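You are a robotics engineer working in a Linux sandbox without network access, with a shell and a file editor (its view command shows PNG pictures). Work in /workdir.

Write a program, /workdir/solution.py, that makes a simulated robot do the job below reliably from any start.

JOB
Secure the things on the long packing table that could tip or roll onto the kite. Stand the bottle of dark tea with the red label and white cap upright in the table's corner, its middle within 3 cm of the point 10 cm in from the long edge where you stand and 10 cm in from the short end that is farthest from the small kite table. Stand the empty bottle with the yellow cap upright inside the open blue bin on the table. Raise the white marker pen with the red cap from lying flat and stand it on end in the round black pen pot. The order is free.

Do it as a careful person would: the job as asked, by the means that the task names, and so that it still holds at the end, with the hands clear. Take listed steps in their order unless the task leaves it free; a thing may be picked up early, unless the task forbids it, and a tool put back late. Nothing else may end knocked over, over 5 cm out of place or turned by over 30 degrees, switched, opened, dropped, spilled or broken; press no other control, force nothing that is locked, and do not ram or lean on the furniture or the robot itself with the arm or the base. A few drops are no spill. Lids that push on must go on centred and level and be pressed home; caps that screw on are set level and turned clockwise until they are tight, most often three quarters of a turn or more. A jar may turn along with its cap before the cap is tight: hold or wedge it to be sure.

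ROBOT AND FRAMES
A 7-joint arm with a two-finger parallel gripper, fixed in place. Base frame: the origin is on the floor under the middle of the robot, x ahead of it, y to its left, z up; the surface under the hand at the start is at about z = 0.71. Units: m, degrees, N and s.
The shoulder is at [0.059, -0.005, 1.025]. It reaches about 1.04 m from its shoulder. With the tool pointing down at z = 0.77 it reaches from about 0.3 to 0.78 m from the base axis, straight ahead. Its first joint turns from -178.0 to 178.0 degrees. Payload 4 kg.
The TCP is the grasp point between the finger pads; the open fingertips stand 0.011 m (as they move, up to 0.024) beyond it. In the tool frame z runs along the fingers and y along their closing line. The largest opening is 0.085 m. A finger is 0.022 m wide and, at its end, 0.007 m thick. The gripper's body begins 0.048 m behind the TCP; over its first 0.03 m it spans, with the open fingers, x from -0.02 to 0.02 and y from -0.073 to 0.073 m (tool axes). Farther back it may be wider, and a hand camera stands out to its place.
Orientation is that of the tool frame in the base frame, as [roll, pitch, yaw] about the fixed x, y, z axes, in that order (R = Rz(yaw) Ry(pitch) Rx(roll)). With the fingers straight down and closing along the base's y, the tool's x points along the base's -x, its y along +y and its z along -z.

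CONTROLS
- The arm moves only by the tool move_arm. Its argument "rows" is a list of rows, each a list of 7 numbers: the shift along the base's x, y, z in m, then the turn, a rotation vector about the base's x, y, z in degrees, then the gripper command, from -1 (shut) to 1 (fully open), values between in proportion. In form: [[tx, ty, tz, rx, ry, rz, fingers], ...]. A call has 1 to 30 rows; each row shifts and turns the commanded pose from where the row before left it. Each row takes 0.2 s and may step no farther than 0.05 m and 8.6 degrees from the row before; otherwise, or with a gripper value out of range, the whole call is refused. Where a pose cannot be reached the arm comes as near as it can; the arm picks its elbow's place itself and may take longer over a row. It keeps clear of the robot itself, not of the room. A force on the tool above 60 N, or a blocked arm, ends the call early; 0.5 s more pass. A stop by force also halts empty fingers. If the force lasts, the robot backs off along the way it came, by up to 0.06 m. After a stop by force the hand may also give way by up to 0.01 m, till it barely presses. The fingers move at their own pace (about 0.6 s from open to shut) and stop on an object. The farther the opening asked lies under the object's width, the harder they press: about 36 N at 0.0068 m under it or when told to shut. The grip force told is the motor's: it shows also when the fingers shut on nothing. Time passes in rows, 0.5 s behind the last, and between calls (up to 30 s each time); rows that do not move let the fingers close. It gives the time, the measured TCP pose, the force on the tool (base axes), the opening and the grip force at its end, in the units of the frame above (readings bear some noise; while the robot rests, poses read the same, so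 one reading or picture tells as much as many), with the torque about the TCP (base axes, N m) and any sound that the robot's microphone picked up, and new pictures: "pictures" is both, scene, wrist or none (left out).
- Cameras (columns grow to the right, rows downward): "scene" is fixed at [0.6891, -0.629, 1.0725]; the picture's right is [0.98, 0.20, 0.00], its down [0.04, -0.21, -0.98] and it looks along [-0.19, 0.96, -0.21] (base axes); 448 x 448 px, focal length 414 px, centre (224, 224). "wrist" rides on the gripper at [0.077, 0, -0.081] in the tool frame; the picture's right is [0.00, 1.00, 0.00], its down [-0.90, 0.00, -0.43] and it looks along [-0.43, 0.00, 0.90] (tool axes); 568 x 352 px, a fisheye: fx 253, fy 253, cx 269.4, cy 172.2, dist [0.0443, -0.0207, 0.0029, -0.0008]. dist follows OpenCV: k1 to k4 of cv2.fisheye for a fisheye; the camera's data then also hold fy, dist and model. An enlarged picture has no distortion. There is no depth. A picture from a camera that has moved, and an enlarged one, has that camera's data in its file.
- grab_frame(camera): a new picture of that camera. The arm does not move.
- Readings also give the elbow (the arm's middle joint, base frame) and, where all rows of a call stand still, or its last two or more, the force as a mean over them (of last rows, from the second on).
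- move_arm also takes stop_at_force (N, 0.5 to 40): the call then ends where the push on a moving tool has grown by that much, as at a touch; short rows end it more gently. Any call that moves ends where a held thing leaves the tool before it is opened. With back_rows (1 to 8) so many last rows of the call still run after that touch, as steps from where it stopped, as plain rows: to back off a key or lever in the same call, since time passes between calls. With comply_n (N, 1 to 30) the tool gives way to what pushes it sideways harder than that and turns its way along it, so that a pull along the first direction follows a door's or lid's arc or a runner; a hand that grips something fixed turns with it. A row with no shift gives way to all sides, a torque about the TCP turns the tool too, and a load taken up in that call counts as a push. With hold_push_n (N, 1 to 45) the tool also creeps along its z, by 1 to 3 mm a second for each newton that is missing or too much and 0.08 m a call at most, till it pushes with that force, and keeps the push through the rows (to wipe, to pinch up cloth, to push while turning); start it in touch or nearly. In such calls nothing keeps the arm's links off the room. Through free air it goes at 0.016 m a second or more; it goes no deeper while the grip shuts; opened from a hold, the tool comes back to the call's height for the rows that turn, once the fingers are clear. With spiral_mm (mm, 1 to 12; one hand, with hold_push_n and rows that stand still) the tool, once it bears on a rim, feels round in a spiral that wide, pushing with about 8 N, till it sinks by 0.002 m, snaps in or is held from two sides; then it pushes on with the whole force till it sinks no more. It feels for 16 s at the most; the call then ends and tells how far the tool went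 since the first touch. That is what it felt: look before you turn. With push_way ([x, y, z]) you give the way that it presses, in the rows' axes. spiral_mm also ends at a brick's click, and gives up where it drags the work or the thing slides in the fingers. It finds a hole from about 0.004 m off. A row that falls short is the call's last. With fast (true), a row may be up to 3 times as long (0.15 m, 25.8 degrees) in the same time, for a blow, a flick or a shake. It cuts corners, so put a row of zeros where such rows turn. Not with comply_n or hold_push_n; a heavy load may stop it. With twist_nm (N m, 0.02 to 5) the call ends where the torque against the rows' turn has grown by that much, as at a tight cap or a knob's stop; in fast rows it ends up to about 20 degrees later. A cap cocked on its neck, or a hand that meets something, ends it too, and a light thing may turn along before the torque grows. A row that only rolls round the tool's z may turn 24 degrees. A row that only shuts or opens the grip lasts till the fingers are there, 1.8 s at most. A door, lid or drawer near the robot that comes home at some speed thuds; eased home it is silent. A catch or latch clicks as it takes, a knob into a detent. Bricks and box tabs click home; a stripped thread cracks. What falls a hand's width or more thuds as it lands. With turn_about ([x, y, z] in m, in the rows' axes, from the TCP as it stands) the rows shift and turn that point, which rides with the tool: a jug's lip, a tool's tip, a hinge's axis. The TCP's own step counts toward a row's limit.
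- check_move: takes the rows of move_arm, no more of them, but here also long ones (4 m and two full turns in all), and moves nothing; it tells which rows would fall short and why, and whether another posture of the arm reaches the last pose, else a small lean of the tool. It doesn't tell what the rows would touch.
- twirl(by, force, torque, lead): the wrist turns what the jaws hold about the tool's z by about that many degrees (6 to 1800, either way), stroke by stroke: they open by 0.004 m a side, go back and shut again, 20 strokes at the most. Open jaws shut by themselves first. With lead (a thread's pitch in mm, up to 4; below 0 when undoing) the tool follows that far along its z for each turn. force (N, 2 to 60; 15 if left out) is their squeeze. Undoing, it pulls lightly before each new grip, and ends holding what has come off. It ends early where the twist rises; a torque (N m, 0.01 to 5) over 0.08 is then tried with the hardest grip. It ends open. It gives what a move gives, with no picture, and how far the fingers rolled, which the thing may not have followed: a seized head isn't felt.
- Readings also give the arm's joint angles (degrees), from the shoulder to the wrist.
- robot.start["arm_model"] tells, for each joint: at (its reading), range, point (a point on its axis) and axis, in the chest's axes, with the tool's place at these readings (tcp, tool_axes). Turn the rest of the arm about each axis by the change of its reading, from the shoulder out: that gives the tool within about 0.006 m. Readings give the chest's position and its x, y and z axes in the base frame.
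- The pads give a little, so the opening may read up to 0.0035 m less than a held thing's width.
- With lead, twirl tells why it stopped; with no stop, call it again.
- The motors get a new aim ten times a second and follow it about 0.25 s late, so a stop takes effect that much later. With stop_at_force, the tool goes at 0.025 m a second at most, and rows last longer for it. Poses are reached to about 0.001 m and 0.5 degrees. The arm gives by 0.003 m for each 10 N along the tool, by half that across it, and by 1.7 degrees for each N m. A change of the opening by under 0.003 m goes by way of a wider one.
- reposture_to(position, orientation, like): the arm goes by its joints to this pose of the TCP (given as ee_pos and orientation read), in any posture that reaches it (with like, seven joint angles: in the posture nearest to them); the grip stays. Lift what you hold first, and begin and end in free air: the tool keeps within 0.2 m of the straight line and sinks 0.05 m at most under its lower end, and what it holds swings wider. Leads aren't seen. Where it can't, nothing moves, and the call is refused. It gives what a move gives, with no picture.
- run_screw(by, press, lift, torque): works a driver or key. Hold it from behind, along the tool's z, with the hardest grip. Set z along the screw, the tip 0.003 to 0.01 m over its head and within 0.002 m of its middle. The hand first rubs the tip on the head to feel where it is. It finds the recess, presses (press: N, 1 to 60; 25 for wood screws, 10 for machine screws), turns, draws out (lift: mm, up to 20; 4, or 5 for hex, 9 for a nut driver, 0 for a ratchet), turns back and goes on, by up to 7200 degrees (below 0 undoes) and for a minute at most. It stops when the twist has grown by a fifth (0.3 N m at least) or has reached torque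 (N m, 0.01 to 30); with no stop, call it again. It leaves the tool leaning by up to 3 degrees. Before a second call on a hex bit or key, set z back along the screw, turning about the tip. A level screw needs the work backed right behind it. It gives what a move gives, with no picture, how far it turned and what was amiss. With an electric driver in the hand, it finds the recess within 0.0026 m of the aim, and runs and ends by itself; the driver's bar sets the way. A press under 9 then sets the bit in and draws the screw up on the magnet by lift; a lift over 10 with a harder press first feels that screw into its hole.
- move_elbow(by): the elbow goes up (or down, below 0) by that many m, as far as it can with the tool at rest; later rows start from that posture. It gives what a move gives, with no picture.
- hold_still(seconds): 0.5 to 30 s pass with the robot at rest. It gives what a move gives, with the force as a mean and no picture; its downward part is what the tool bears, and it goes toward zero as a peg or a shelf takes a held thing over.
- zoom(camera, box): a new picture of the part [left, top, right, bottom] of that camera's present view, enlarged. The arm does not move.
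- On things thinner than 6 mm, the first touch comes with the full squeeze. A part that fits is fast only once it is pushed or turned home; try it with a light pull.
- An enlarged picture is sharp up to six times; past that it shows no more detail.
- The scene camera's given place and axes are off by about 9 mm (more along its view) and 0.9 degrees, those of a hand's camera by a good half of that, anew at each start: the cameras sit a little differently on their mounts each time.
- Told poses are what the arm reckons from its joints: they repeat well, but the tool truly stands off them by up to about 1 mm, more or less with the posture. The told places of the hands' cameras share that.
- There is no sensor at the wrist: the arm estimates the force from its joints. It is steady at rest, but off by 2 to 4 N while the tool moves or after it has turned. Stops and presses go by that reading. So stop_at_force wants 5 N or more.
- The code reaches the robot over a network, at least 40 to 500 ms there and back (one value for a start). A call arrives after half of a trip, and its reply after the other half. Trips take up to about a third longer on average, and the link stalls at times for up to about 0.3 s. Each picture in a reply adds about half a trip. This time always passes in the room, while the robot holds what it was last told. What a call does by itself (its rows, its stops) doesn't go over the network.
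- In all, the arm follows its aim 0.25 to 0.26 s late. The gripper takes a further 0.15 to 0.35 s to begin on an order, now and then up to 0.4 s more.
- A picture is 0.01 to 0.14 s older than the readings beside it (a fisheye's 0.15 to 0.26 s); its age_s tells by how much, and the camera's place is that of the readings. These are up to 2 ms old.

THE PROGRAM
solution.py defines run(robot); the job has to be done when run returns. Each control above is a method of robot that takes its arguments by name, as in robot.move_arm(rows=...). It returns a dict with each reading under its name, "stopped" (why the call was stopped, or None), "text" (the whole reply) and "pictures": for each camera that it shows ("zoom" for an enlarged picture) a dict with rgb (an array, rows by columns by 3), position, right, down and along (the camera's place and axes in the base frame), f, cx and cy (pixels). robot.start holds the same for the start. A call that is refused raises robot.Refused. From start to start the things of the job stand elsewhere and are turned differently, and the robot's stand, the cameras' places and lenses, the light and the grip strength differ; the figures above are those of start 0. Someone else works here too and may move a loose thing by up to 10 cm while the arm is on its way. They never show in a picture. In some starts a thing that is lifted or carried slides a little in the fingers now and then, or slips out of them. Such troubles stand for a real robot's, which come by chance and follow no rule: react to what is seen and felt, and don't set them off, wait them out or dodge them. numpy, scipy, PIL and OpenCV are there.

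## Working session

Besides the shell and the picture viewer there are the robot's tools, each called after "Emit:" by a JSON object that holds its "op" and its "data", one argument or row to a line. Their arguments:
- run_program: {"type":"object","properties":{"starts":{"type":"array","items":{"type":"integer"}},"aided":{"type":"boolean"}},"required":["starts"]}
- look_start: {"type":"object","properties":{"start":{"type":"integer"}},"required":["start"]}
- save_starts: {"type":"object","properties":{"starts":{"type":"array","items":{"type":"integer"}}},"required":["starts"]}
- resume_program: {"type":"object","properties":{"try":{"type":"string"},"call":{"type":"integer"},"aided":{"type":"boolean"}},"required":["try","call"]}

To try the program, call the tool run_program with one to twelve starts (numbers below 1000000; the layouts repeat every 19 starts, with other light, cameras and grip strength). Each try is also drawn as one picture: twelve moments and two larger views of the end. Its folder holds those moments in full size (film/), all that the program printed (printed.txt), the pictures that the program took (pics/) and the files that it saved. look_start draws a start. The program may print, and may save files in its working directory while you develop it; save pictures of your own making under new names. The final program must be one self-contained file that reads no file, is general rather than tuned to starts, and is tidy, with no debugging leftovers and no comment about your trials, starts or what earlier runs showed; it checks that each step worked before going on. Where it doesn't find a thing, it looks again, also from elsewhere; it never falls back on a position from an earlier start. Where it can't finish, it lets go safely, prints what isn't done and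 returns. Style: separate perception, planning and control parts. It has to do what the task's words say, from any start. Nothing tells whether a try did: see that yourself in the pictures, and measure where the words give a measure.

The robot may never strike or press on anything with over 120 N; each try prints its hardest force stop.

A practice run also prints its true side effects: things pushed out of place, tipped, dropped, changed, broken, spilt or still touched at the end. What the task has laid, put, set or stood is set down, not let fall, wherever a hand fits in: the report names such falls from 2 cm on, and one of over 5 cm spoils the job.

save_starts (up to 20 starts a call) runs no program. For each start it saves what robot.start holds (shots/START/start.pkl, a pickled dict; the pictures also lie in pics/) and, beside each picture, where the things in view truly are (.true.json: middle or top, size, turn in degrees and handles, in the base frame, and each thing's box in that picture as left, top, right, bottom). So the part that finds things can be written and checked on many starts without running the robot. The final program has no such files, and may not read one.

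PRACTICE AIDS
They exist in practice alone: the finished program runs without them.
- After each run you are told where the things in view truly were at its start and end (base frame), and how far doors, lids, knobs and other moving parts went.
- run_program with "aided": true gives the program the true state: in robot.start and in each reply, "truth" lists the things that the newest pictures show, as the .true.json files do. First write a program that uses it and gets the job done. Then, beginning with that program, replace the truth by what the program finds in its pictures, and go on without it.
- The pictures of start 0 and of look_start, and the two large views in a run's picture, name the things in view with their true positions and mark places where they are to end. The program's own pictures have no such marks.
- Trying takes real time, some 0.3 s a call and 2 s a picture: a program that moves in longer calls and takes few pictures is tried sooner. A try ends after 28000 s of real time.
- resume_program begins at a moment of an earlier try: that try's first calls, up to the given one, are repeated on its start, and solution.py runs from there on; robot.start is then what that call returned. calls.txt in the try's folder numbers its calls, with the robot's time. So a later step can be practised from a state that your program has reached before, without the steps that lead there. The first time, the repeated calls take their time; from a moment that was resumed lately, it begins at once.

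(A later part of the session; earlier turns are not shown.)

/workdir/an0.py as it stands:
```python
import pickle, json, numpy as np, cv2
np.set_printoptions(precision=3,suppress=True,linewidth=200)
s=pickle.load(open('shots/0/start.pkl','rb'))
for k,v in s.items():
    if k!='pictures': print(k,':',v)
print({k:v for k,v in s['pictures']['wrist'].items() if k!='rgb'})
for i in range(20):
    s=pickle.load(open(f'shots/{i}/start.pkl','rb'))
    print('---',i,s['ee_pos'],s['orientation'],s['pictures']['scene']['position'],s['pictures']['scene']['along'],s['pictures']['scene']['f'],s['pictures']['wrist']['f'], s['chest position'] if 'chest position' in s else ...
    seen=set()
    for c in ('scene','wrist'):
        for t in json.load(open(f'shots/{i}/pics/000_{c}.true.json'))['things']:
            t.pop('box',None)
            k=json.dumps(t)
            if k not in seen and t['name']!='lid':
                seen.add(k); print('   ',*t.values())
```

View /workdir/m_scene0.png

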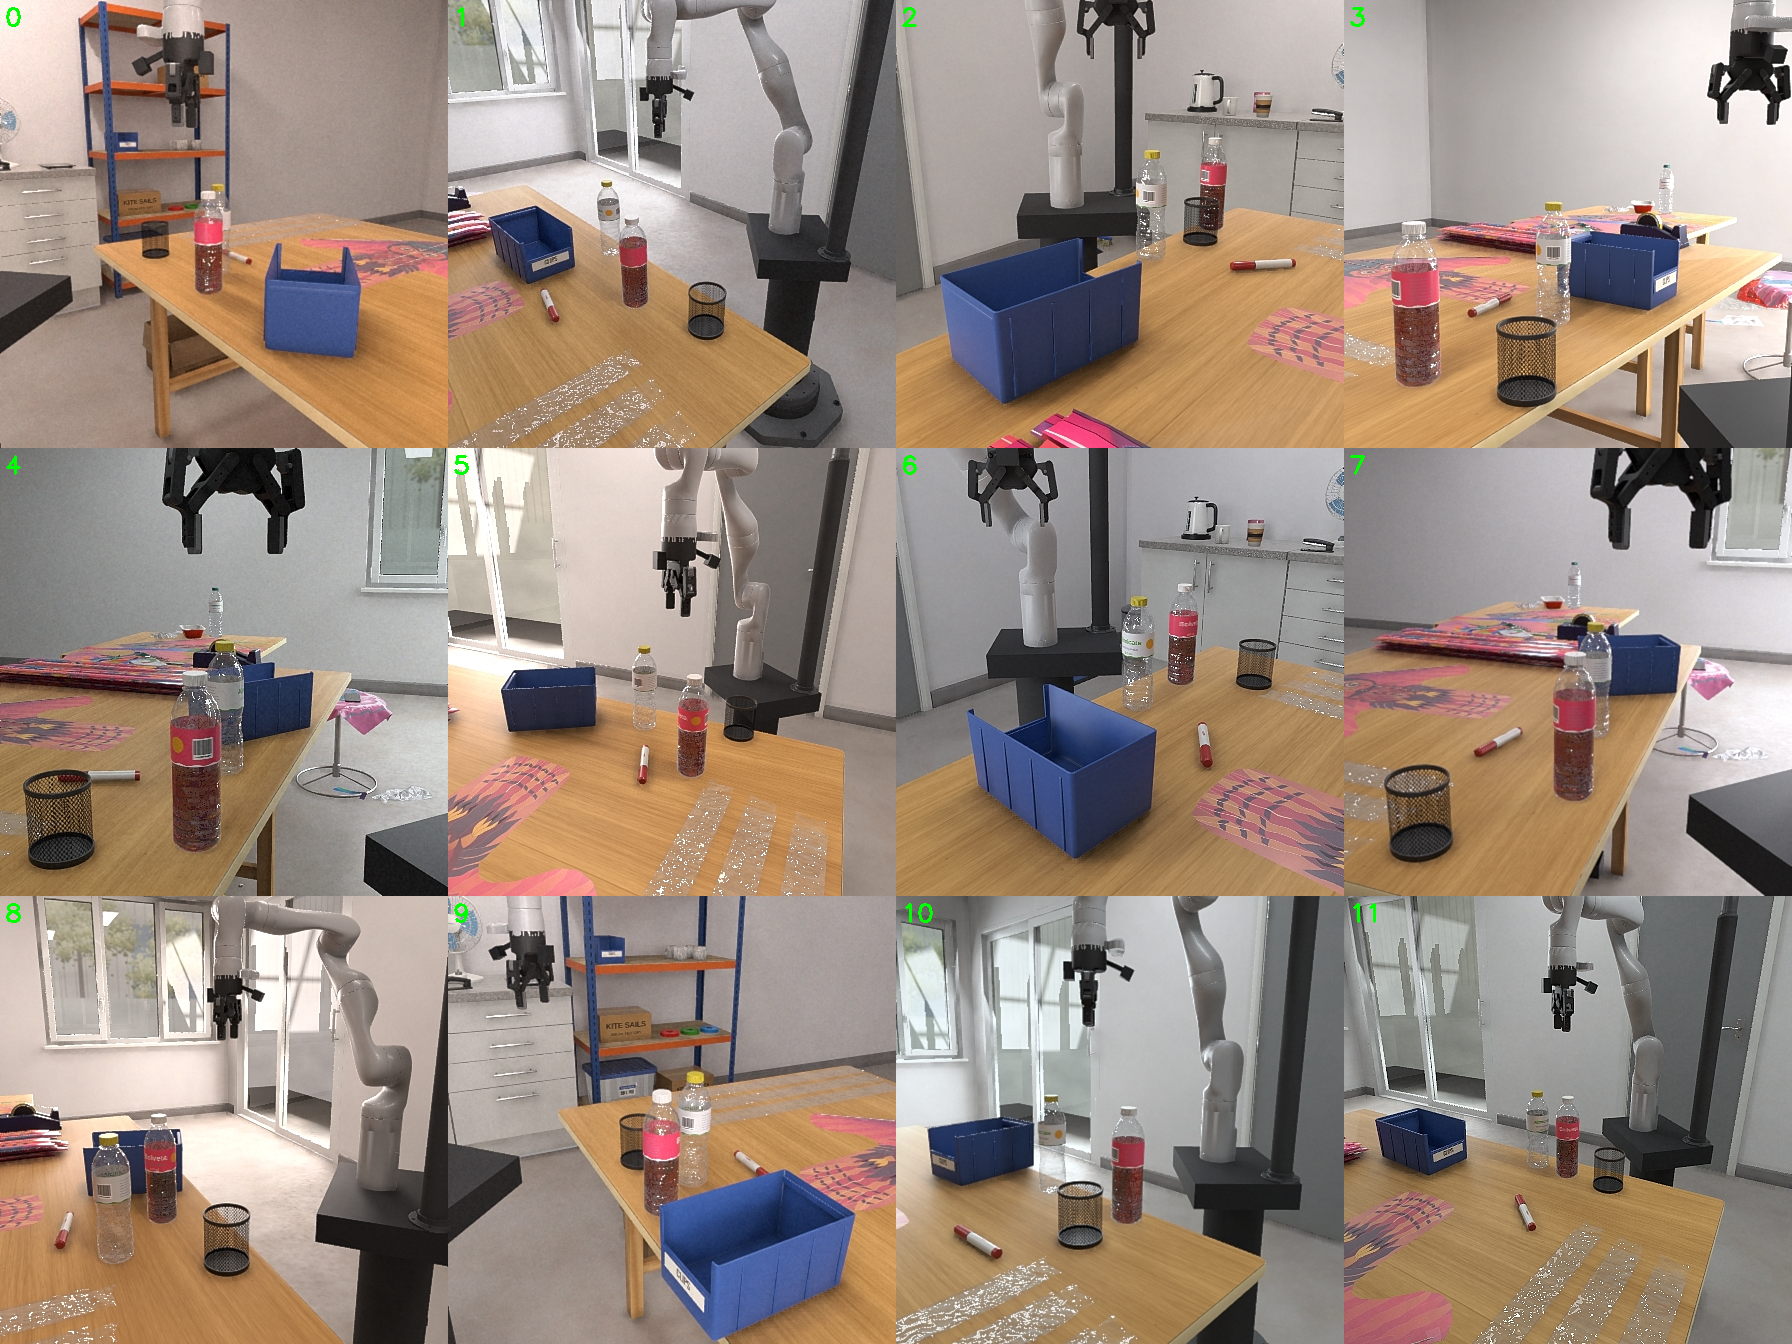

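View /workdir/m_wrist0.png

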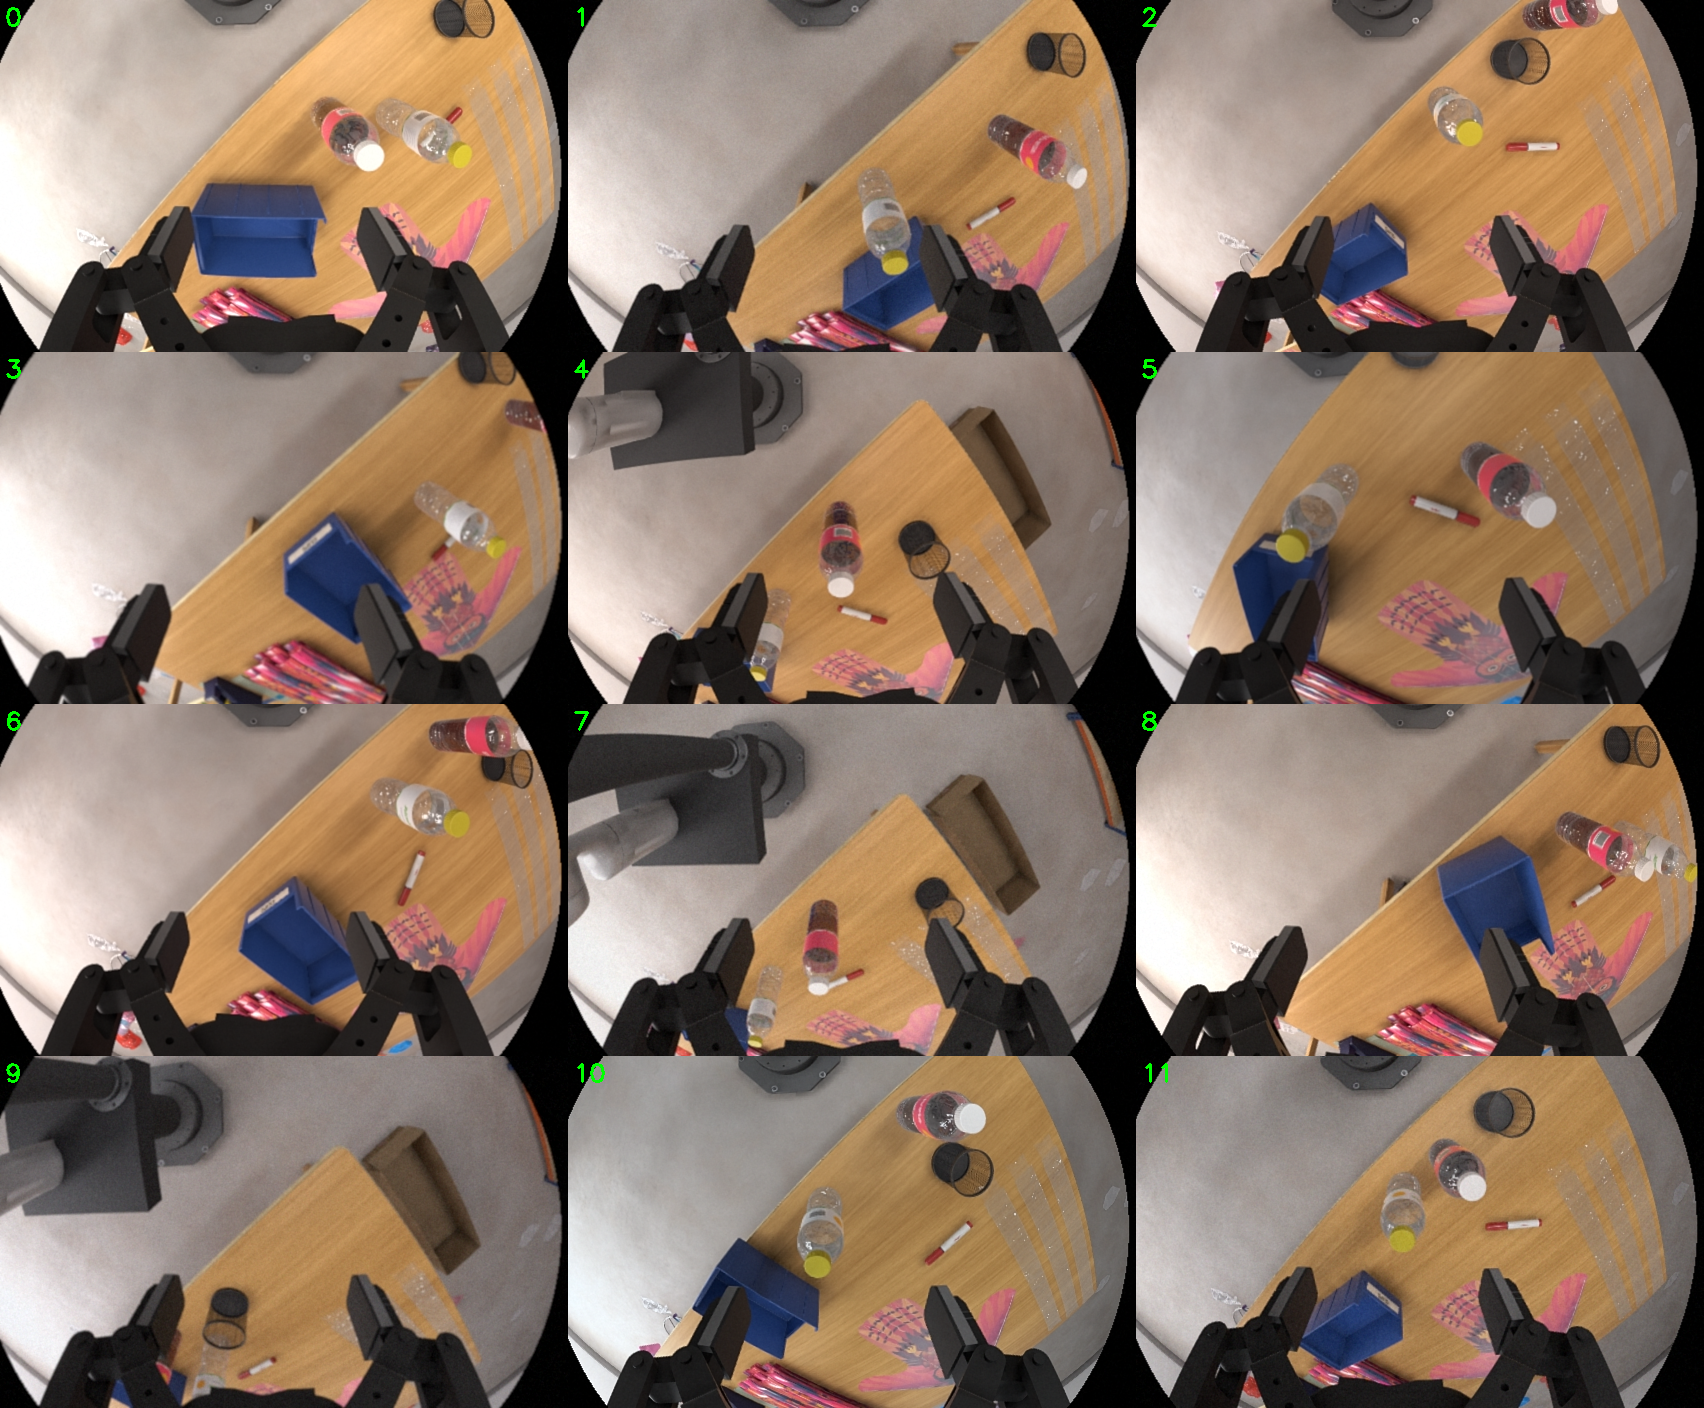

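View /workdir/m_wrist1.png

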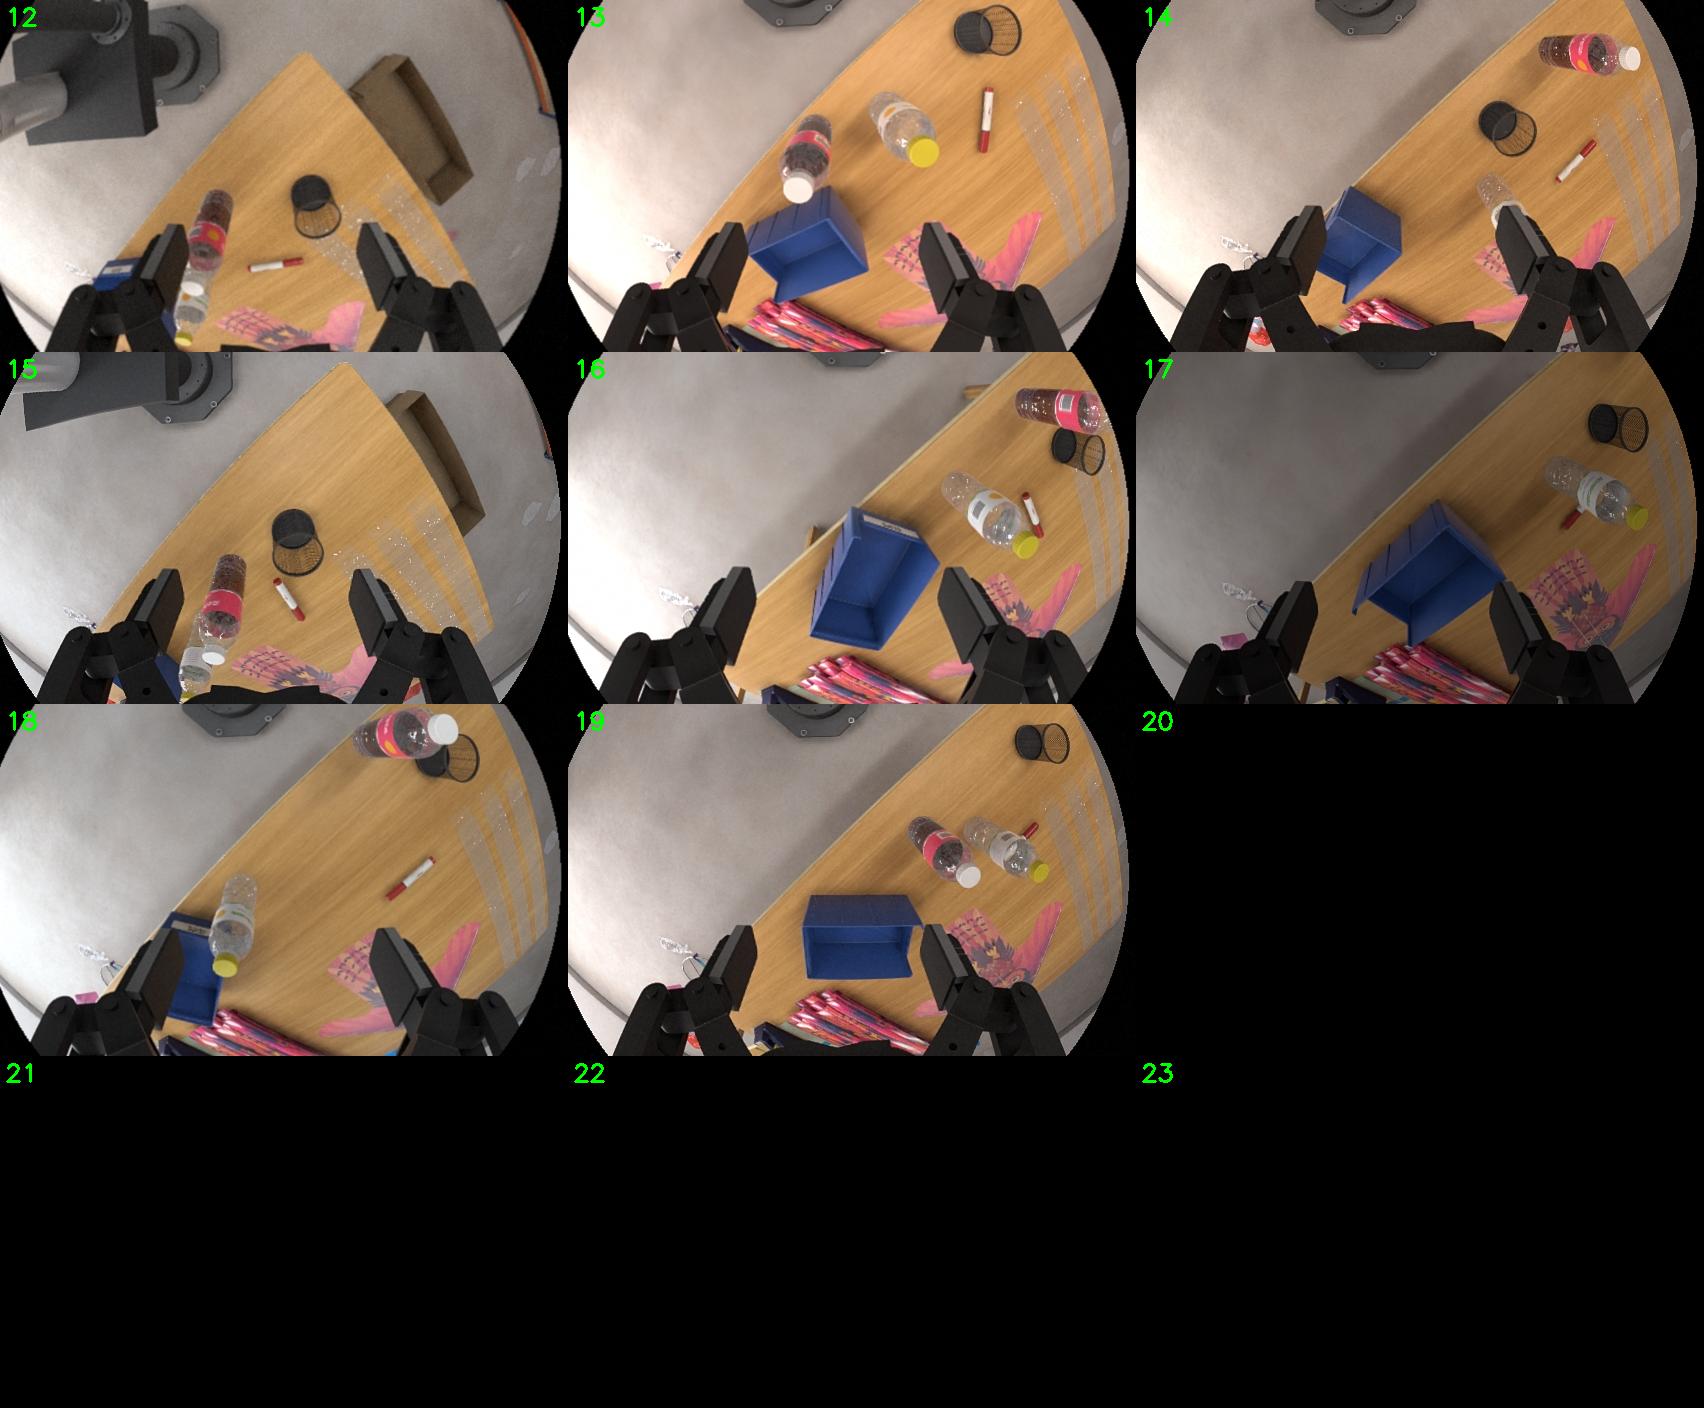

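View /workdir/m_scene1.png

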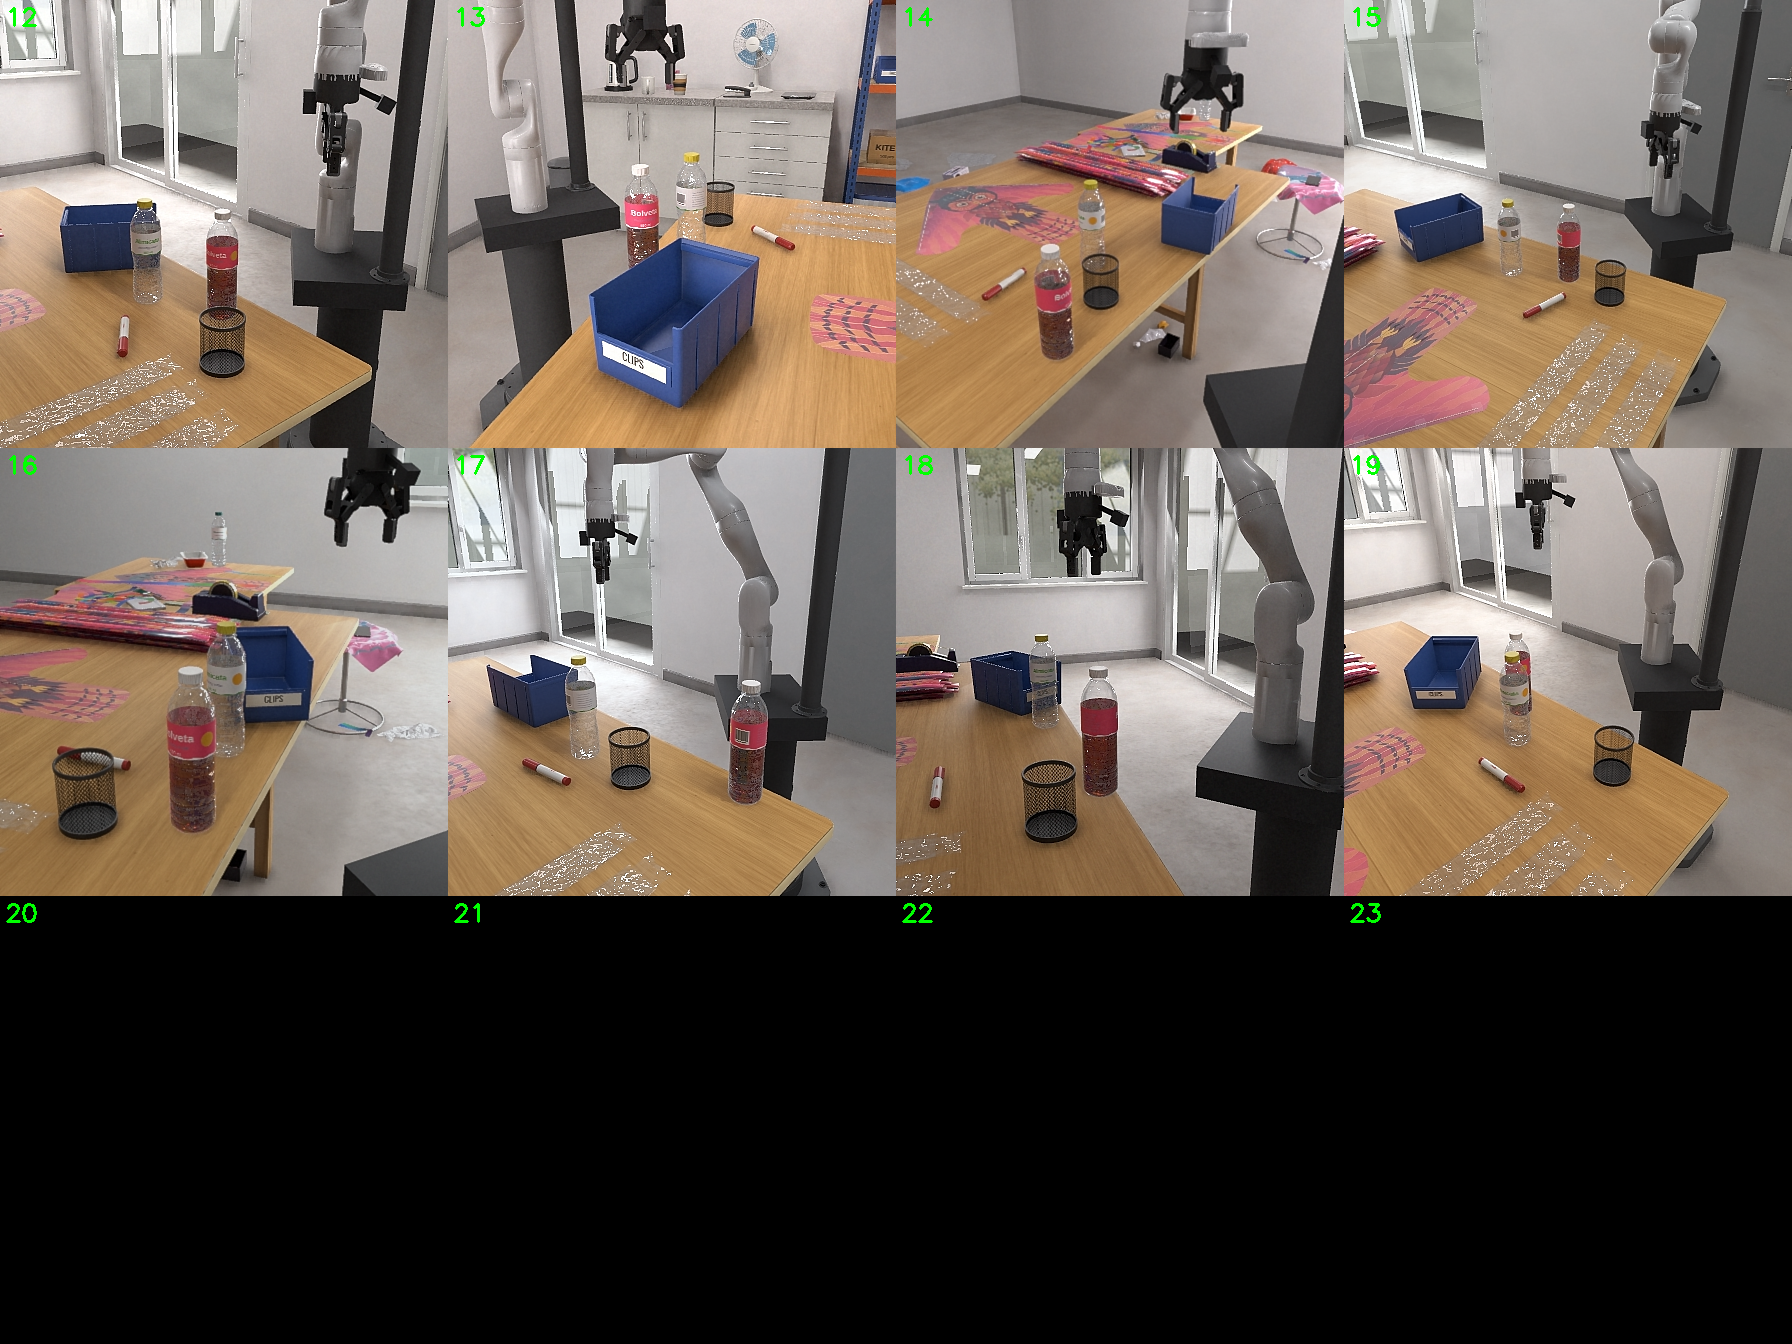

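Emit:
{"op": "look_start", "data": {
  "start": 4
}}

```text
time: 0.0
ee_pos: [0.1742, 0.3913, 1.0951]
orientation: [179.9, -0.1, 180.0]
force: [0.0, 0.0, 0.0]
ft_torque: [0.0, 0.0, 0.0]
gripper_width: 0.0852
grip_force: 0.1
joint angles: [73.4, 13.0, -0.1, 82.5, -0.1, 84.4, 106.5]
elbow: [0.0919, 0.0892, 1.4348]
chest position: [-0.0001, 0.0, 1.0248]
chest axes: [[1.0, 0.0, 0.0], [0.0, 1.0, 0.0], [0.0, 0.0, 1.0]]
pictures: runs/002_start4/pics/000_scene.png, runs/002_start4/pics/000_wrist.png
```

```bash
cd /workdir; python3 - <<'E'
import pickle, numpy as np
from scipy.spatial.transform import Rotation as R
np.set_printoptions(precision=4,suppress=True,linewidth=200)
for i in range(20):
    s=pickle.load(open(f'shots/{i}/start.pkl','rb'))
    w=s['pictures']['wrist']; T=R.from_euler('xyz',s['orientation'],degrees=True).as_matrix()
    print(i,T.T@(w['position']-np.array(s['ee_pos'])),T.T@w['along'],T.T@w['right'],w['f'],w['cx'],w['cy'],w['dist'],w['rgb'].shape,s['joint angles'])
E
```

```text
0 [ 0.0773  0.     -0.0808] [-0.4304  0.0005  0.9027] [-0.0006  1.     -0.0008] 253.0 269.4 172.2 [ 0.0443 -0.0207  0.0029 -0.0008] (352, 568, 3) [-6.3, 20.9, -41.4, 78.7, 13.7, 85.4, 145.8]
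1 [ 0.0769  0.0007 -0.0809] [-0.4303  0.0007  0.9027] [0.0021 1.     0.0001] 253.0 269.4 172.2 [ 0.0443 -0.0207  0.0029 -0.0008] (352, 568, 3) [-33.3, 24.0, -65.4, 86.3, 21.8, 83.6, 147.4]
2 [ 0.0745  0.0012 -0.0748] [-0.4304 -0.0014  0.9026] [0.0003 1.     0.0018] 253.0 269.4 172.2 [ 0.0443 -0.0207  0.0029 -0.0008] (352, 568, 3) [-29.1, 14.3, -59.6, 82.1, 12.4, 90.6, 150.4]
3 [ 0.0767  0.0007 -0.0808] [-0.4303 -0.0007  0.9027] [-0.0014  1.      0.0001] 253.0 269.4 172.2 [ 0.0443 -0.0207  0.0029 -0.0008] (352, 568, 3) [125.5, -42.8, 78.1, 85.5, 42.7, 101.4, 138.8]
4 [ 0.0777  0.0001 -0.0805] [-0.4295 -0.0014  0.9032] [-0.0003  1.      0.0013] 253.0 269.4 172.2 [ 0.0443 -0.0207  0.0029 -0.0008] (352, 568, 3) [73.4, 13.0, -0.1, 82.5, -0.1, 84.4, 106.5]
5 [ 0.0773  0.0001 -0.0811] [-0.4298  0.0007  0.9029] [ 0.0012  1.     -0.0001] 253.0 269.4 172.2 [ 0.0443 -0.0207  0.0029 -0.0008] (352, 568, 3) [31.7, 25.9, -8.6, 71.0, 3.8, 83.4, 140.1]
6 [ 0.0732  0.0005 -0.0733] [-0.4315 -0.0009  0.9022] [-0.0011  1.      0.0005] 253.0 269.4 172.2 [ 0.0443 -0.0207  0.0029 -0.0008] (352, 568, 3) [-47.7, 38.2, -91.5, 84.1, 38.4, 95.6, 140.2]
7 [ 0.0774  0.0001 -0.081 ] [-0.4293  0.0008  0.9032] [-0.0003  1.     -0.0011] 253.0 269.4 172.2 [ 0.0443 -0.0207  0.0029 -0.0008] (352, 568, 3) [90.8, 8.2, -1.5, 85.1, 0.2, 86.6, 87.7]
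8 [ 0.0764  0.0001 -0.0805] [-0.4285  0.0011  0.9035] [-0.0012  1.     -0.0018] 253.0 269.4 172.2 [ 0.0443 -0.0207  0.0029 -0.0008] (352, 568, 3) [121.5, -43.3, 78.4, 87.0, 43.0, 100.0, 142.0]
9 [ 0.0771  0.001  -0.0803] [-0.4302  0.0004  0.9028] [-0.0001  1.     -0.0004] 253.0 269.4 172.2 [ 0.0443 -0.0207  0.0029 -0.0008] (352, 568, 3) [84.4, 16.4, -0.5, 91.0, 0.2, 72.6, 95.0]
10 [ 0.0764 -0.0003 -0.0807] [-0.4301 -0.0003  0.9027] [-0.0022  1.     -0.0008] 253.0 269.4 172.2 [ 0.0443 -0.0207  0.0029 -0.0008] (352, 568, 3) [13.3, 14.3, -22.9, 80.0, 5.5, 86.8, 144.2]
11 [ 0.077  -0.0008 -0.0802] [-0.4282 -0.0011  0.9037] [0.0008 1.     0.0015] 253.0 269.4 172.2 [ 0.0443 -0.0207  0.0029 -0.0008] (352, 568, 3) [-17.7, 15.8, -55.6, 82.0, 13.0, 89.0, 142.9]
12 [ 0.0776  0.0005 -0.0808] [-0.4302  0.0008  0.9028] [ 0.0016  1.     -0.0002] 253.0 269.4 172.2 [ 0.0443 -0.0207  0.0029 -0.0008] (352, 568, 3) [87.7, 18.7, 8.4, 79.5, -2.8, 81.9, 100.7]
13 [ 0.0768  0.0006 -0.0809] [-0.4293  0.0007  0.9031] [ 0.0013  1.     -0.0001] 253.0 269.4 172.2 [ 0.0443 -0.0207  0.0029 -0.0008] (352, 568, 3) [-2.4, 21.0, -40.9, 78.2, 13.6, 85.7, 142.4]
14 [ 0.0778  0.0001 -0.0805] [-0.4296  0.0013  0.9031] [-0.001   1.     -0.0019] 253.0 269.4 172.2 [ 0.0443 -0.0207  0.0029 -0.0008] (352, 568, 3) [-1.7, 13.4, -38.4, 82.2, 8.4, 87.3, 143.7]
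15 [ 0.0764  0.0008 -0.0806] [-0.4309 -0.0005  0.9024] [-0.0002  1.      0.0004] 253.0 269.4 172.2 [ 0.0443 -0.0207  0.0029 -0.0008] (352, 568, 3) [58.9, 16.7, -2.9, 85.1, 0.9, 78.3, 118.2]
16 [ 0.0771 -0.0005 -0.081 ] [-0.4299  0.0002  0.903 ] [-0.001   1.     -0.0008] 253.0 269.4 172.2 [ 0.0443 -0.0207  0.0029 -0.0008] (352, 568, 3) [126.6, -44.1, 82.3, 86.0, 44.2, 98.1, 140.6]
17 [ 0.076   0.0001 -0.0806] [-0.4299 -0.0001  0.9028] [0.0002 1.     0.0001] 253.0 269.4 172.2 [ 0.0443 -0.0207  0.0029 -0.0008] (352, 568, 3) [-33.1, 26.2, -59.4, 80.7, 22.4, 85.6, 154.6]
18 [ 0.0761 -0.0001 -0.0808] [-0.4308 -0.0008  0.9024] [-0.0016  1.      0.    ] 253.0 269.4 172.2 [ 0.0443 -0.0207  0.0029 -0.0008] (352, 568, 3) [-20.2, 23.3, -64.5, 81.9, 20.9, 87.8, 136.9]
19 [ 0.077   0.0002 -0.0809] [-0.4293 -0.0008  0.9032] [-0.0016  1.      0.0002] 253.0 269.4 172.2 [ 0.0443 -0.0207  0.0029 -0.0008] (352, 568, 3) [-38.1, 25.0, -81.1, 80.7, 24.8, 94.6, 140.1]
```

View /workdir/runs/002_start4/pics/000_wrist.png

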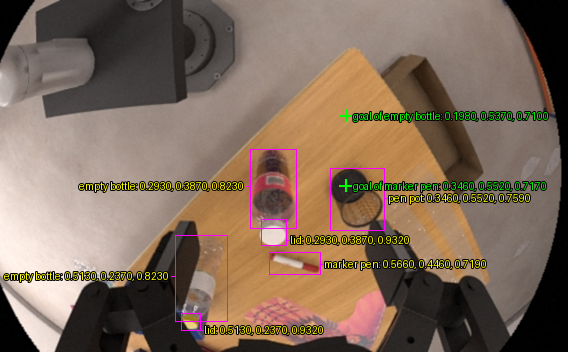

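View /workdir/runs/002_start4/pics/000_scene.png

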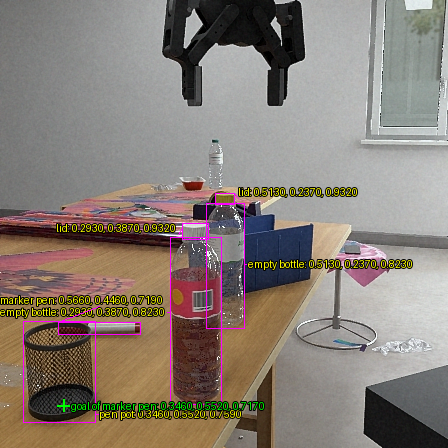

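```bash
cd /workdir; ls -R runs; python3 - <<'E'
import cv2,numpy as np
a=cv2.imread('shots/12/pics/000_scene.png')[0:200,260:448]
b=cv2.imread('shots/0/pics/000_scene.png')[0:200,90:278]
c=cv2.imread('shots/3/pics/000_scene.png')[0:200,260:448]
cv2.imwrite('v.png',cv2.resize(np.hstack([a,b,c]),None,fx=3,fy=3,interpolation=cv2.INTER_CUBIC))
E
```

```text
runs:
002_start4

runs/002_start4:
pics

runs/002_start4/pics:
000_scene.json
000_scene.png
000_wrist.json
000_wrist.png
```

View /workdir/v.png

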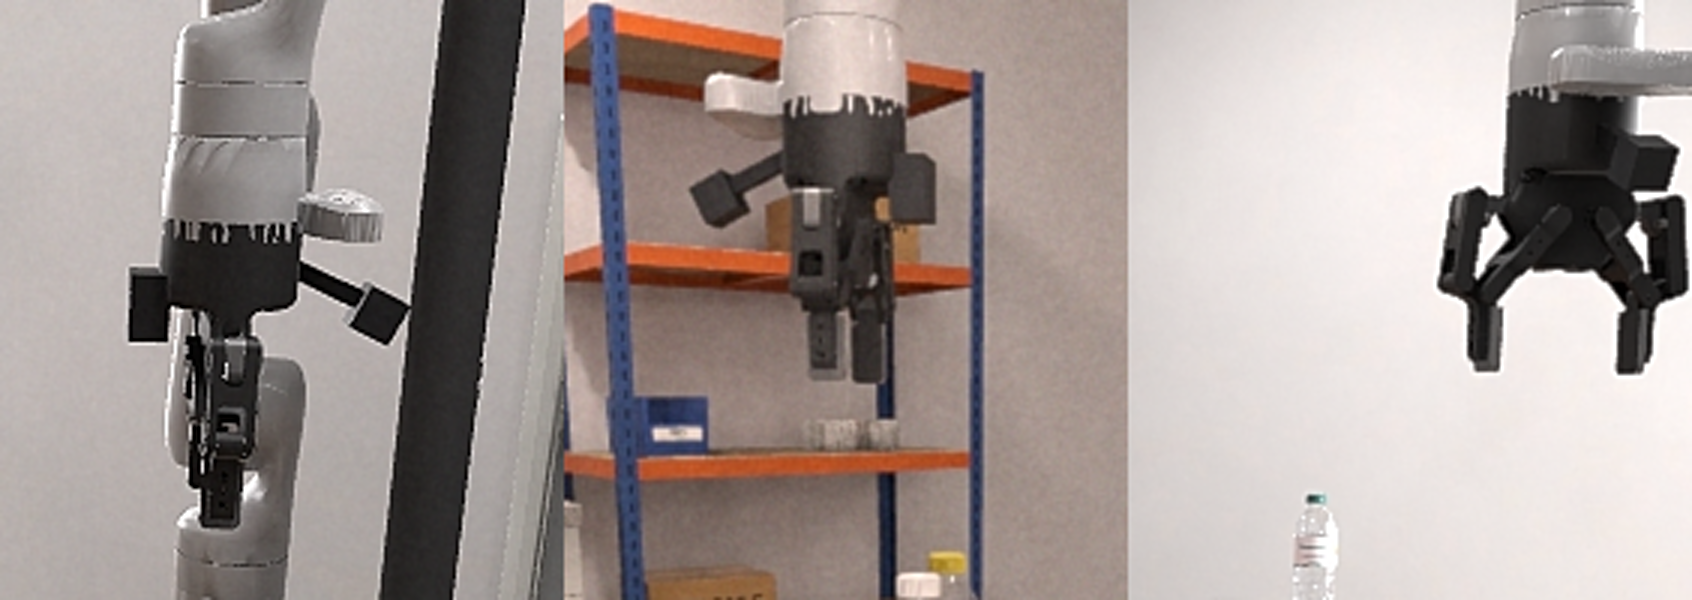

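```bash
cd /workdir; mkdir -p dev; mv an0.py m_*.png v.png dev/; cat > solution.py <<'E'
import numpy as np, pickle, time
from scipy.spatial.transform import Rotation as Rot

class Kin:
    def __init__(s, st):
        m=st['arm_model']; C=np.array(st['chest axes']).T; o=np.array(st['chest position'])
        s.q0=np.radians(m['at']); s.lim=np.radians(m['range'])
        s.P=np.array(m['point'])@C.T+o; s.A=np.array(m['axis'])@C.T; s.A/=np.linalg.norm(s.A,axis=1)[:,None]
        s.t=C@np.array(m['tcp'])+o; s.R=C@np.array(m['tool_axes']).T
    def fk(s,q):
        R=np.eye(3);t=np.zeros(3);P=[];A=[]
        Rs=Rot.from_rotvec(s.A*(q-s.q0)[:,None]).as_matrix()
        for i in range(7):
            P.append(R@s.P[i]+t);A.append(R@s.A[i])
            t=t+R@(s.P[i]-Rs[i]@s.P[i]);R=R@Rs[i]
        return R@s.t+t,R@s.R,np.array(P),np.array(A)
    def ik(s,p,R,q):
        q=q.copy()
        for _ in range(60):
            t,T,P,A=s.fk(q)
            e=np.r_[p-t,Rot.from_matrix(R@T.T).as_rotvec()]
            if np.linalg.norm(e)<1e-4: break
            J=np.vstack([np.cross(A,t-P).T,A.T]); J[:,2]=0
            q+=np.clip(J.T@np.linalg.solve(J@J.T+1e-4*np.eye(6),e),-.3,.3)
        return q
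def ori(head,tilt,roll=0):
    return (Rot.from_euler('z',head,degrees=True)*Rot.from_euler('y',-tilt,degrees=True)*Rot.from_euler('z',roll,degrees=True)*Rot.from_euler('x',180,degrees=True)).as_matrix()
def pol(az,r,z): return np.array([.06+r*np.cos(np.radians(az)),r*np.sin(np.radians(az)),z])
def run(robot):
    st=robot.start; K=Kin(st); log=[st]; last=[st]
    def go(p,R,g=1):
        p0=np.array(last[0]['ee_pos']);R0=Rot.from_euler('xyz',last[0]['orientation'],degrees=True)
        rv=(Rot.from_matrix(R)*R0.inv()).as_rotvec(degrees=True)
        n=int(max(np.linalg.norm(p-p0)/.045,np.linalg.norm(rv)/8))+1
        r=robot.move_arm(rows=[[*map(float,(p-p0)/n),*map(float,rv/n),g]]*n); last[0]=r
        print(r['time'],r['stopped'],np.round(np.array(r['ee_pos'])-p,4),r['joint angles'],r['force'])
        r=robot.grab_frame(camera='wrist'); log.append(r); print(r.keys(), r.get('ee_pos'), r.get('time'))
    p=pol(30,.45,1.22);R=ori(30,15)
    q=K.ik(p,R,np.radians([30,10,0,70,0,80,0.]))
    print(np.degrees(q))
    try:
        r=robot.reposture_to(position=p.tolist(),orientation=Rot.from_matrix(R).as_euler('xyz',degrees=True).tolist(),like=np.degrees(q).tolist()); last[0]=r
        print(r['text'])
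    except robot.Refused as e:
        print('refused',e); return
    go(pol(5,.48,1.22),ori(5,22,30))
    go(pol(30,.42,1.25),ori(30,18,0))
    go(pol(45,.6,1.15),ori(45,15,-60))
    go(pol(70,.48,1.2),ori(70,8,-20))
    t=time.time()
    r=robot.zoom(camera='wrist',box=[120,0,420,210]); log.append(r); print(time.time()-t,r['text'],{k:(v if k!='rgb' else v.shape) for k,v in r['pictures']['zoom'].items()})
    r=robot.zoom(camera='wrist',box=[220,100,320,200]); log.append(r); print(r['text'],{k:(v if k!='rgb' else v.shape) for k,v in r['pictures']['zoom'].items()})
    go(pol(40,.55,1.12),ori(40,10,60))
    print(robot.check_move(rows=[[.5,0,0,0,0,0,1]]))
    pickle.dump(log,open('log.pkl','wb'))
E
```

```text
(no output)
```

Emit:
{"op": "run_program", "data": {
  "starts": [0,3],
  "aided": true
}}

```text
start 0: the program ran to its end; ended at 21 s after 14 calls; force stops 0; side effects: none; picture: runs/003_start0/film.png
truly, at the start (base frame, m): empty bottle middle [0.479, 0.263, 0.823], turned 132.0 degrees; packing table front top [0.643, 0.135, 0.71], turned -45.0 degrees; empty bottle middle [0.474, 0.392, 0.823], turned 153.0 degrees; marker pen middle [0.497, 0.524, 0.719], turned 138.0 degrees; pen pot middle [0.259, 0.514, 0.759], turned 162.0 degrees; lid middle [0.479, 0.263, 0.932], turned 132.0 degrees; lid middle [0.474, 0.392, 0.932], turned 153.0 degrees; bin marked CLIPS middle [0.704, 0.136, 0.772], turned 179.0 degrees
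truly, at the end (base frame, m): empty bottle middle [0.479, 0.263, 0.823], turned 132.0 degrees; packing table front top [0.643, 0.135, 0.71], turned -45.0 degrees; empty bottle middle [0.474, 0.392, 0.823], turned 153.0 degrees; parts bin top [0.704, 0.136, 0.714], turned 179.0 degrees; marker pen middle [0.497, 0.524, 0.719], turned 138.0 degrees; pen pot middle [0.259, 0.514, 0.759], turned 162.0 degrees; lid middle [0.474, 0.392, 0.932], turned 153.0 degrees; lid middle [0.479, 0.263, 0.932], turned 132.0 degrees
0007] [46.7, 30.3, 4.0, 48.6, -2.2, 86.3, -59.1] [0.6, -4.7, 2.0]
dict_keys(['stopped', 'text', 'taken', 'truth', 'pictures']) None None
17.3 None [ 0.0011 -0.0026 -0.0011] [61.5, 18.7, -13.1, 56.7, 4.4, 96.8, -22.7] [1.1, -4.6, 3.7]
dict_keys(['stopped', 'text', 'taken', 'truth', 'pictures']) None None
1.4476587772369385 1.41 times; it has an f, cx and cy of its own {'position': array([0.27  , 0.4961, 1.2892]), 'right': array([ 0.7679, -0.6383, -0.0534]), 'down': array([-0.5956, -0.7423,  0.3071]), 'along': array([-0.2357, -0.204 , -0.9502]), 'f': 355.7, 'cx': 282.3, 'cy': 417.1, 'age_s': 0.196, 'rgb': (568, 568, 3)}
5.48 times; it has an f, cx and cy of its own {'position': array([0.27  , 0.4961, 1.2893]), 'right': array([ 0.7679, -0.6383, -0.0534]), 'down': array([-0.5956, -0.7424,  0.3069]), 'along': array([-0.2356, -0.2038, -0.9502]), 'f': 1385.8, 'cx': 280.4, 'cy': 411.6, 'age_s': 0.196, 'rgb': (568, 568, 3)}
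20.4 None [-0.0013  0.0002  0.0001] [30.8, 26.5, -16.8, 60.5, 8.3, 83.8, 54.9] [0.6, -3.5, 3.3]
dict_keys(['stopped', 'text', 'taken', 'truth', 'pictures']) None None
{'stopped': None, 'text': 'would fall short: row 1 (row 1: joint 4 at its end (1 is at the shoulder); short by 0.35 m and 0.0 degrees; no clear posture reaches the last pose from here)', 'would fall short': 'row 1 (row 1: joint 4 at its end (1 is at the shoulder); short by 0.35 m and 0.0 degrees; no clear posture reaches the last pose from here)', 'truth': [{'name': 'empty bottle', 'centre': [0.479, 0.263, 0.823], 'size': [0.064, 0.062, 0.226], 'yaw': 132.0, 'tilt': 0, 'foot_top_z': [0.71, 0.936]}, {'name': 'packing table front', 'top': [0.643, 0.135, 0.71], 'size': [1.46, 0.25], 'yaw': -45.0}, {'name': 'empty bottle', 'centre': [0.474, 0.392, 0.823], 'size': [0.064, 0.062, 0.226], 'yaw': 153.0, 'tilt': 0, 'foot_top_z': [0.71, 0.936]}, {'name': 'parts bin', 'top': [0.704, 0.136, 0.714], 'size': [0.136, 0.221], 'yaw': 179.0}, {'name': 'marker pen', 'centre': [0.497, 0.524, 0.719], 'size': [0.135, 0.02, 0.018], 'yaw': 138.0, 'tilt': 0, 'foot_top_z': [0.71, 0.728]}, {'name': 'pen pot', 'centre': [0.259, 0.514, 0.759], 'size': [0.08, 0.08, 0.098], 'yaw': 162.0, 'tilt': 0, 'foot_top_z': [0.71, 0.808]}, {'name': 'lid', 'centre': [0.474, 0.392, 0.932], 'size': [0.031, 0.031, 0.014], 'yaw': 153.0, 'tilt': 0, 'foot_top_z': [0.925, 0.939]}, {'name': 'lid', 'centre': [0.479, 0.263, 0.932], 'size': [0.031, 0.031, 0.014], 'yaw': 132.0, 'tilt': 0, 'foot_top_z': [0.925, 0.939]}], 'pictures': {}}

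start 3: the program ran to its end; ended at 23 s after 14 calls; force stops 0; side effects: none; picture: runs/003_start3/film.png
truly, at the start (base frame, m): empty bottle middle [0.308, 0.554, 0.823], turned 67.0 degrees; packing table front top [0.643, 0.134, 0.71], turned -45.0 degrees; empty bottle middle [0.532, 0.322, 0.823], turned 116.0 degrees; parts bin top [0.704, 0.149, 0.714], turned -44.0 degrees; marker pen middle [0.641, 0.432, 0.719], turned -37.0 degrees; pen pot middle [0.238, 0.405, 0.759], turned -59.0 degrees; lid middle [0.532, 0.322, 0.932], turned 116.0 degrees
truly, at the end (base frame, m): empty bottle middle [0.308, 0.554, 0.823], turned 67.0 degrees; packing table front top [0.643, 0.134, 0.71], turned -45.0 degrees; empty bottle middle [0.532, 0.322, 0.823], turned 116.0 degrees; marker pen middle [0.641, 0.432, 0.719], turned -37.0 degrees; pen pot middle [0.238, 0.405, 0.759], turned -59.0 degrees; lid middle [0.532, 0.322, 0.932], turned 116.0 degrees; lid middle [0.308, 0.554, 0.932], turned 68.0 degrees
stopped', 'text', 'taken', 'truth', 'pictures']) None None
15.5 None [0.0002 0.0008 0.0002] [46.8, 30.1, 3.8, 48.8, -1.9, 86.0, -59.2] [-2.7, -3.0, 0.9]
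dict_keys(['stopped', 'text', 'taken', 'truth', 'pictures']) None None
18.5 None [-0.0004  0.0001 -0.0003] [62.0, 19.1, -13.3, 56.2, 4.9, 97.1, -23.0] [-2.1, -3.1, -0.3]
dict_keys(['stopped', 'text', 'taken', 'truth', 'pictures']) None None
2.0712814331054688 1.41 times; it has an f, cx and cy of its own {'position': array([0.2699, 0.4985, 1.2896]), 'right': array([ 0.7682, -0.6383, -0.0501]), 'down': array([-0.5962, -0.7416,  0.3077]), 'along': array([-0.2336, -0.2064, -0.9502]), 'f': 355.7, 'cx': 282.3, 'cy': 417.1, 'age_s': 0.174, 'rgb': (568, 568, 3)}
5.48 times; it has an f, cx and cy of its own {'position': array([0.2699, 0.4985, 1.2896]), 'right': array([ 0.7681, -0.6384, -0.0502]), 'down': array([-0.5963, -0.7415,  0.3077]), 'along': array([-0.2337, -0.2064, -0.9502]), 'f': 1385.8, 'cx': 280.4, 'cy': 411.6, 'age_s': 0.179, 'rgb': (568, 568, 3)}
22.5 None [-0.0006 -0.0004  0.0006] [30.8, 26.7, -17.0, 60.0, 8.6, 84.3, 54.4] [-1.1, -2.9, -0.1]
dict_keys(['stopped', 'text', 'taken', 'truth', 'pictures']) None None
{'stopped': None, 'text': 'would fall short: row 1 (row 1: joint 4 at its end (1 is at the shoulder); short by 0.351 m and 0.0 degrees; no clear posture reaches the last pose from here)', 'would fall short': 'row 1 (row 1: joint 4 at its end (1 is at the shoulder); short by 0.351 m and 0.0 degrees; no clear posture reaches the last pose from here)', 'truth': [{'name': 'empty bottle', 'centre': [0.308, 0.554, 0.823], 'size': [0.064, 0.062, 0.226], 'yaw': 67.0, 'tilt': 0, 'foot_top_z': [0.71, 0.936]}, {'name': 'packing table front', 'top': [0.643, 0.134, 0.71], 'size': [1.46, 0.25], 'yaw': -45.0}, {'name': 'empty bottle', 'centre': [0.532, 0.322, 0.823], 'size': [0.064, 0.062, 0.226], 'yaw': 116.0, 'tilt': 0, 'foot_top_z': [0.71, 0.936]}, {'name': 'marker pen',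 'centre': [0.641, 0.432, 0.719], 'size': [0.135, 0.02, 0.018], 'yaw': -37.0, 'tilt': 0, 'foot_top_z': [0.71, 0.728]}, {'name': 'pen pot', 'centre': [0.238, 0.405, 0.759], 'size': [0.08, 0.08, 0.098], 'yaw': -59.0, 'tilt': 0, 'foot_top_z': [0.71, 0.808]}, {'name': 'lid', 'centre': [0.532, 0.322, 0.932], 'size': [0.031, 0.031, 0.014], 'yaw': 116.0, 'tilt': 0, 'foot_top_z': [0.925, 0.939]}, {'name': 'lid', 'centre': [0.308, 0.554, 0.932], 'size': [0.031, 0.031, 0.014], 'yaw': 68.0, 'tilt': 0, 'foot_top_z': [0.925, 0.939]}], 'pictures': {}}
```

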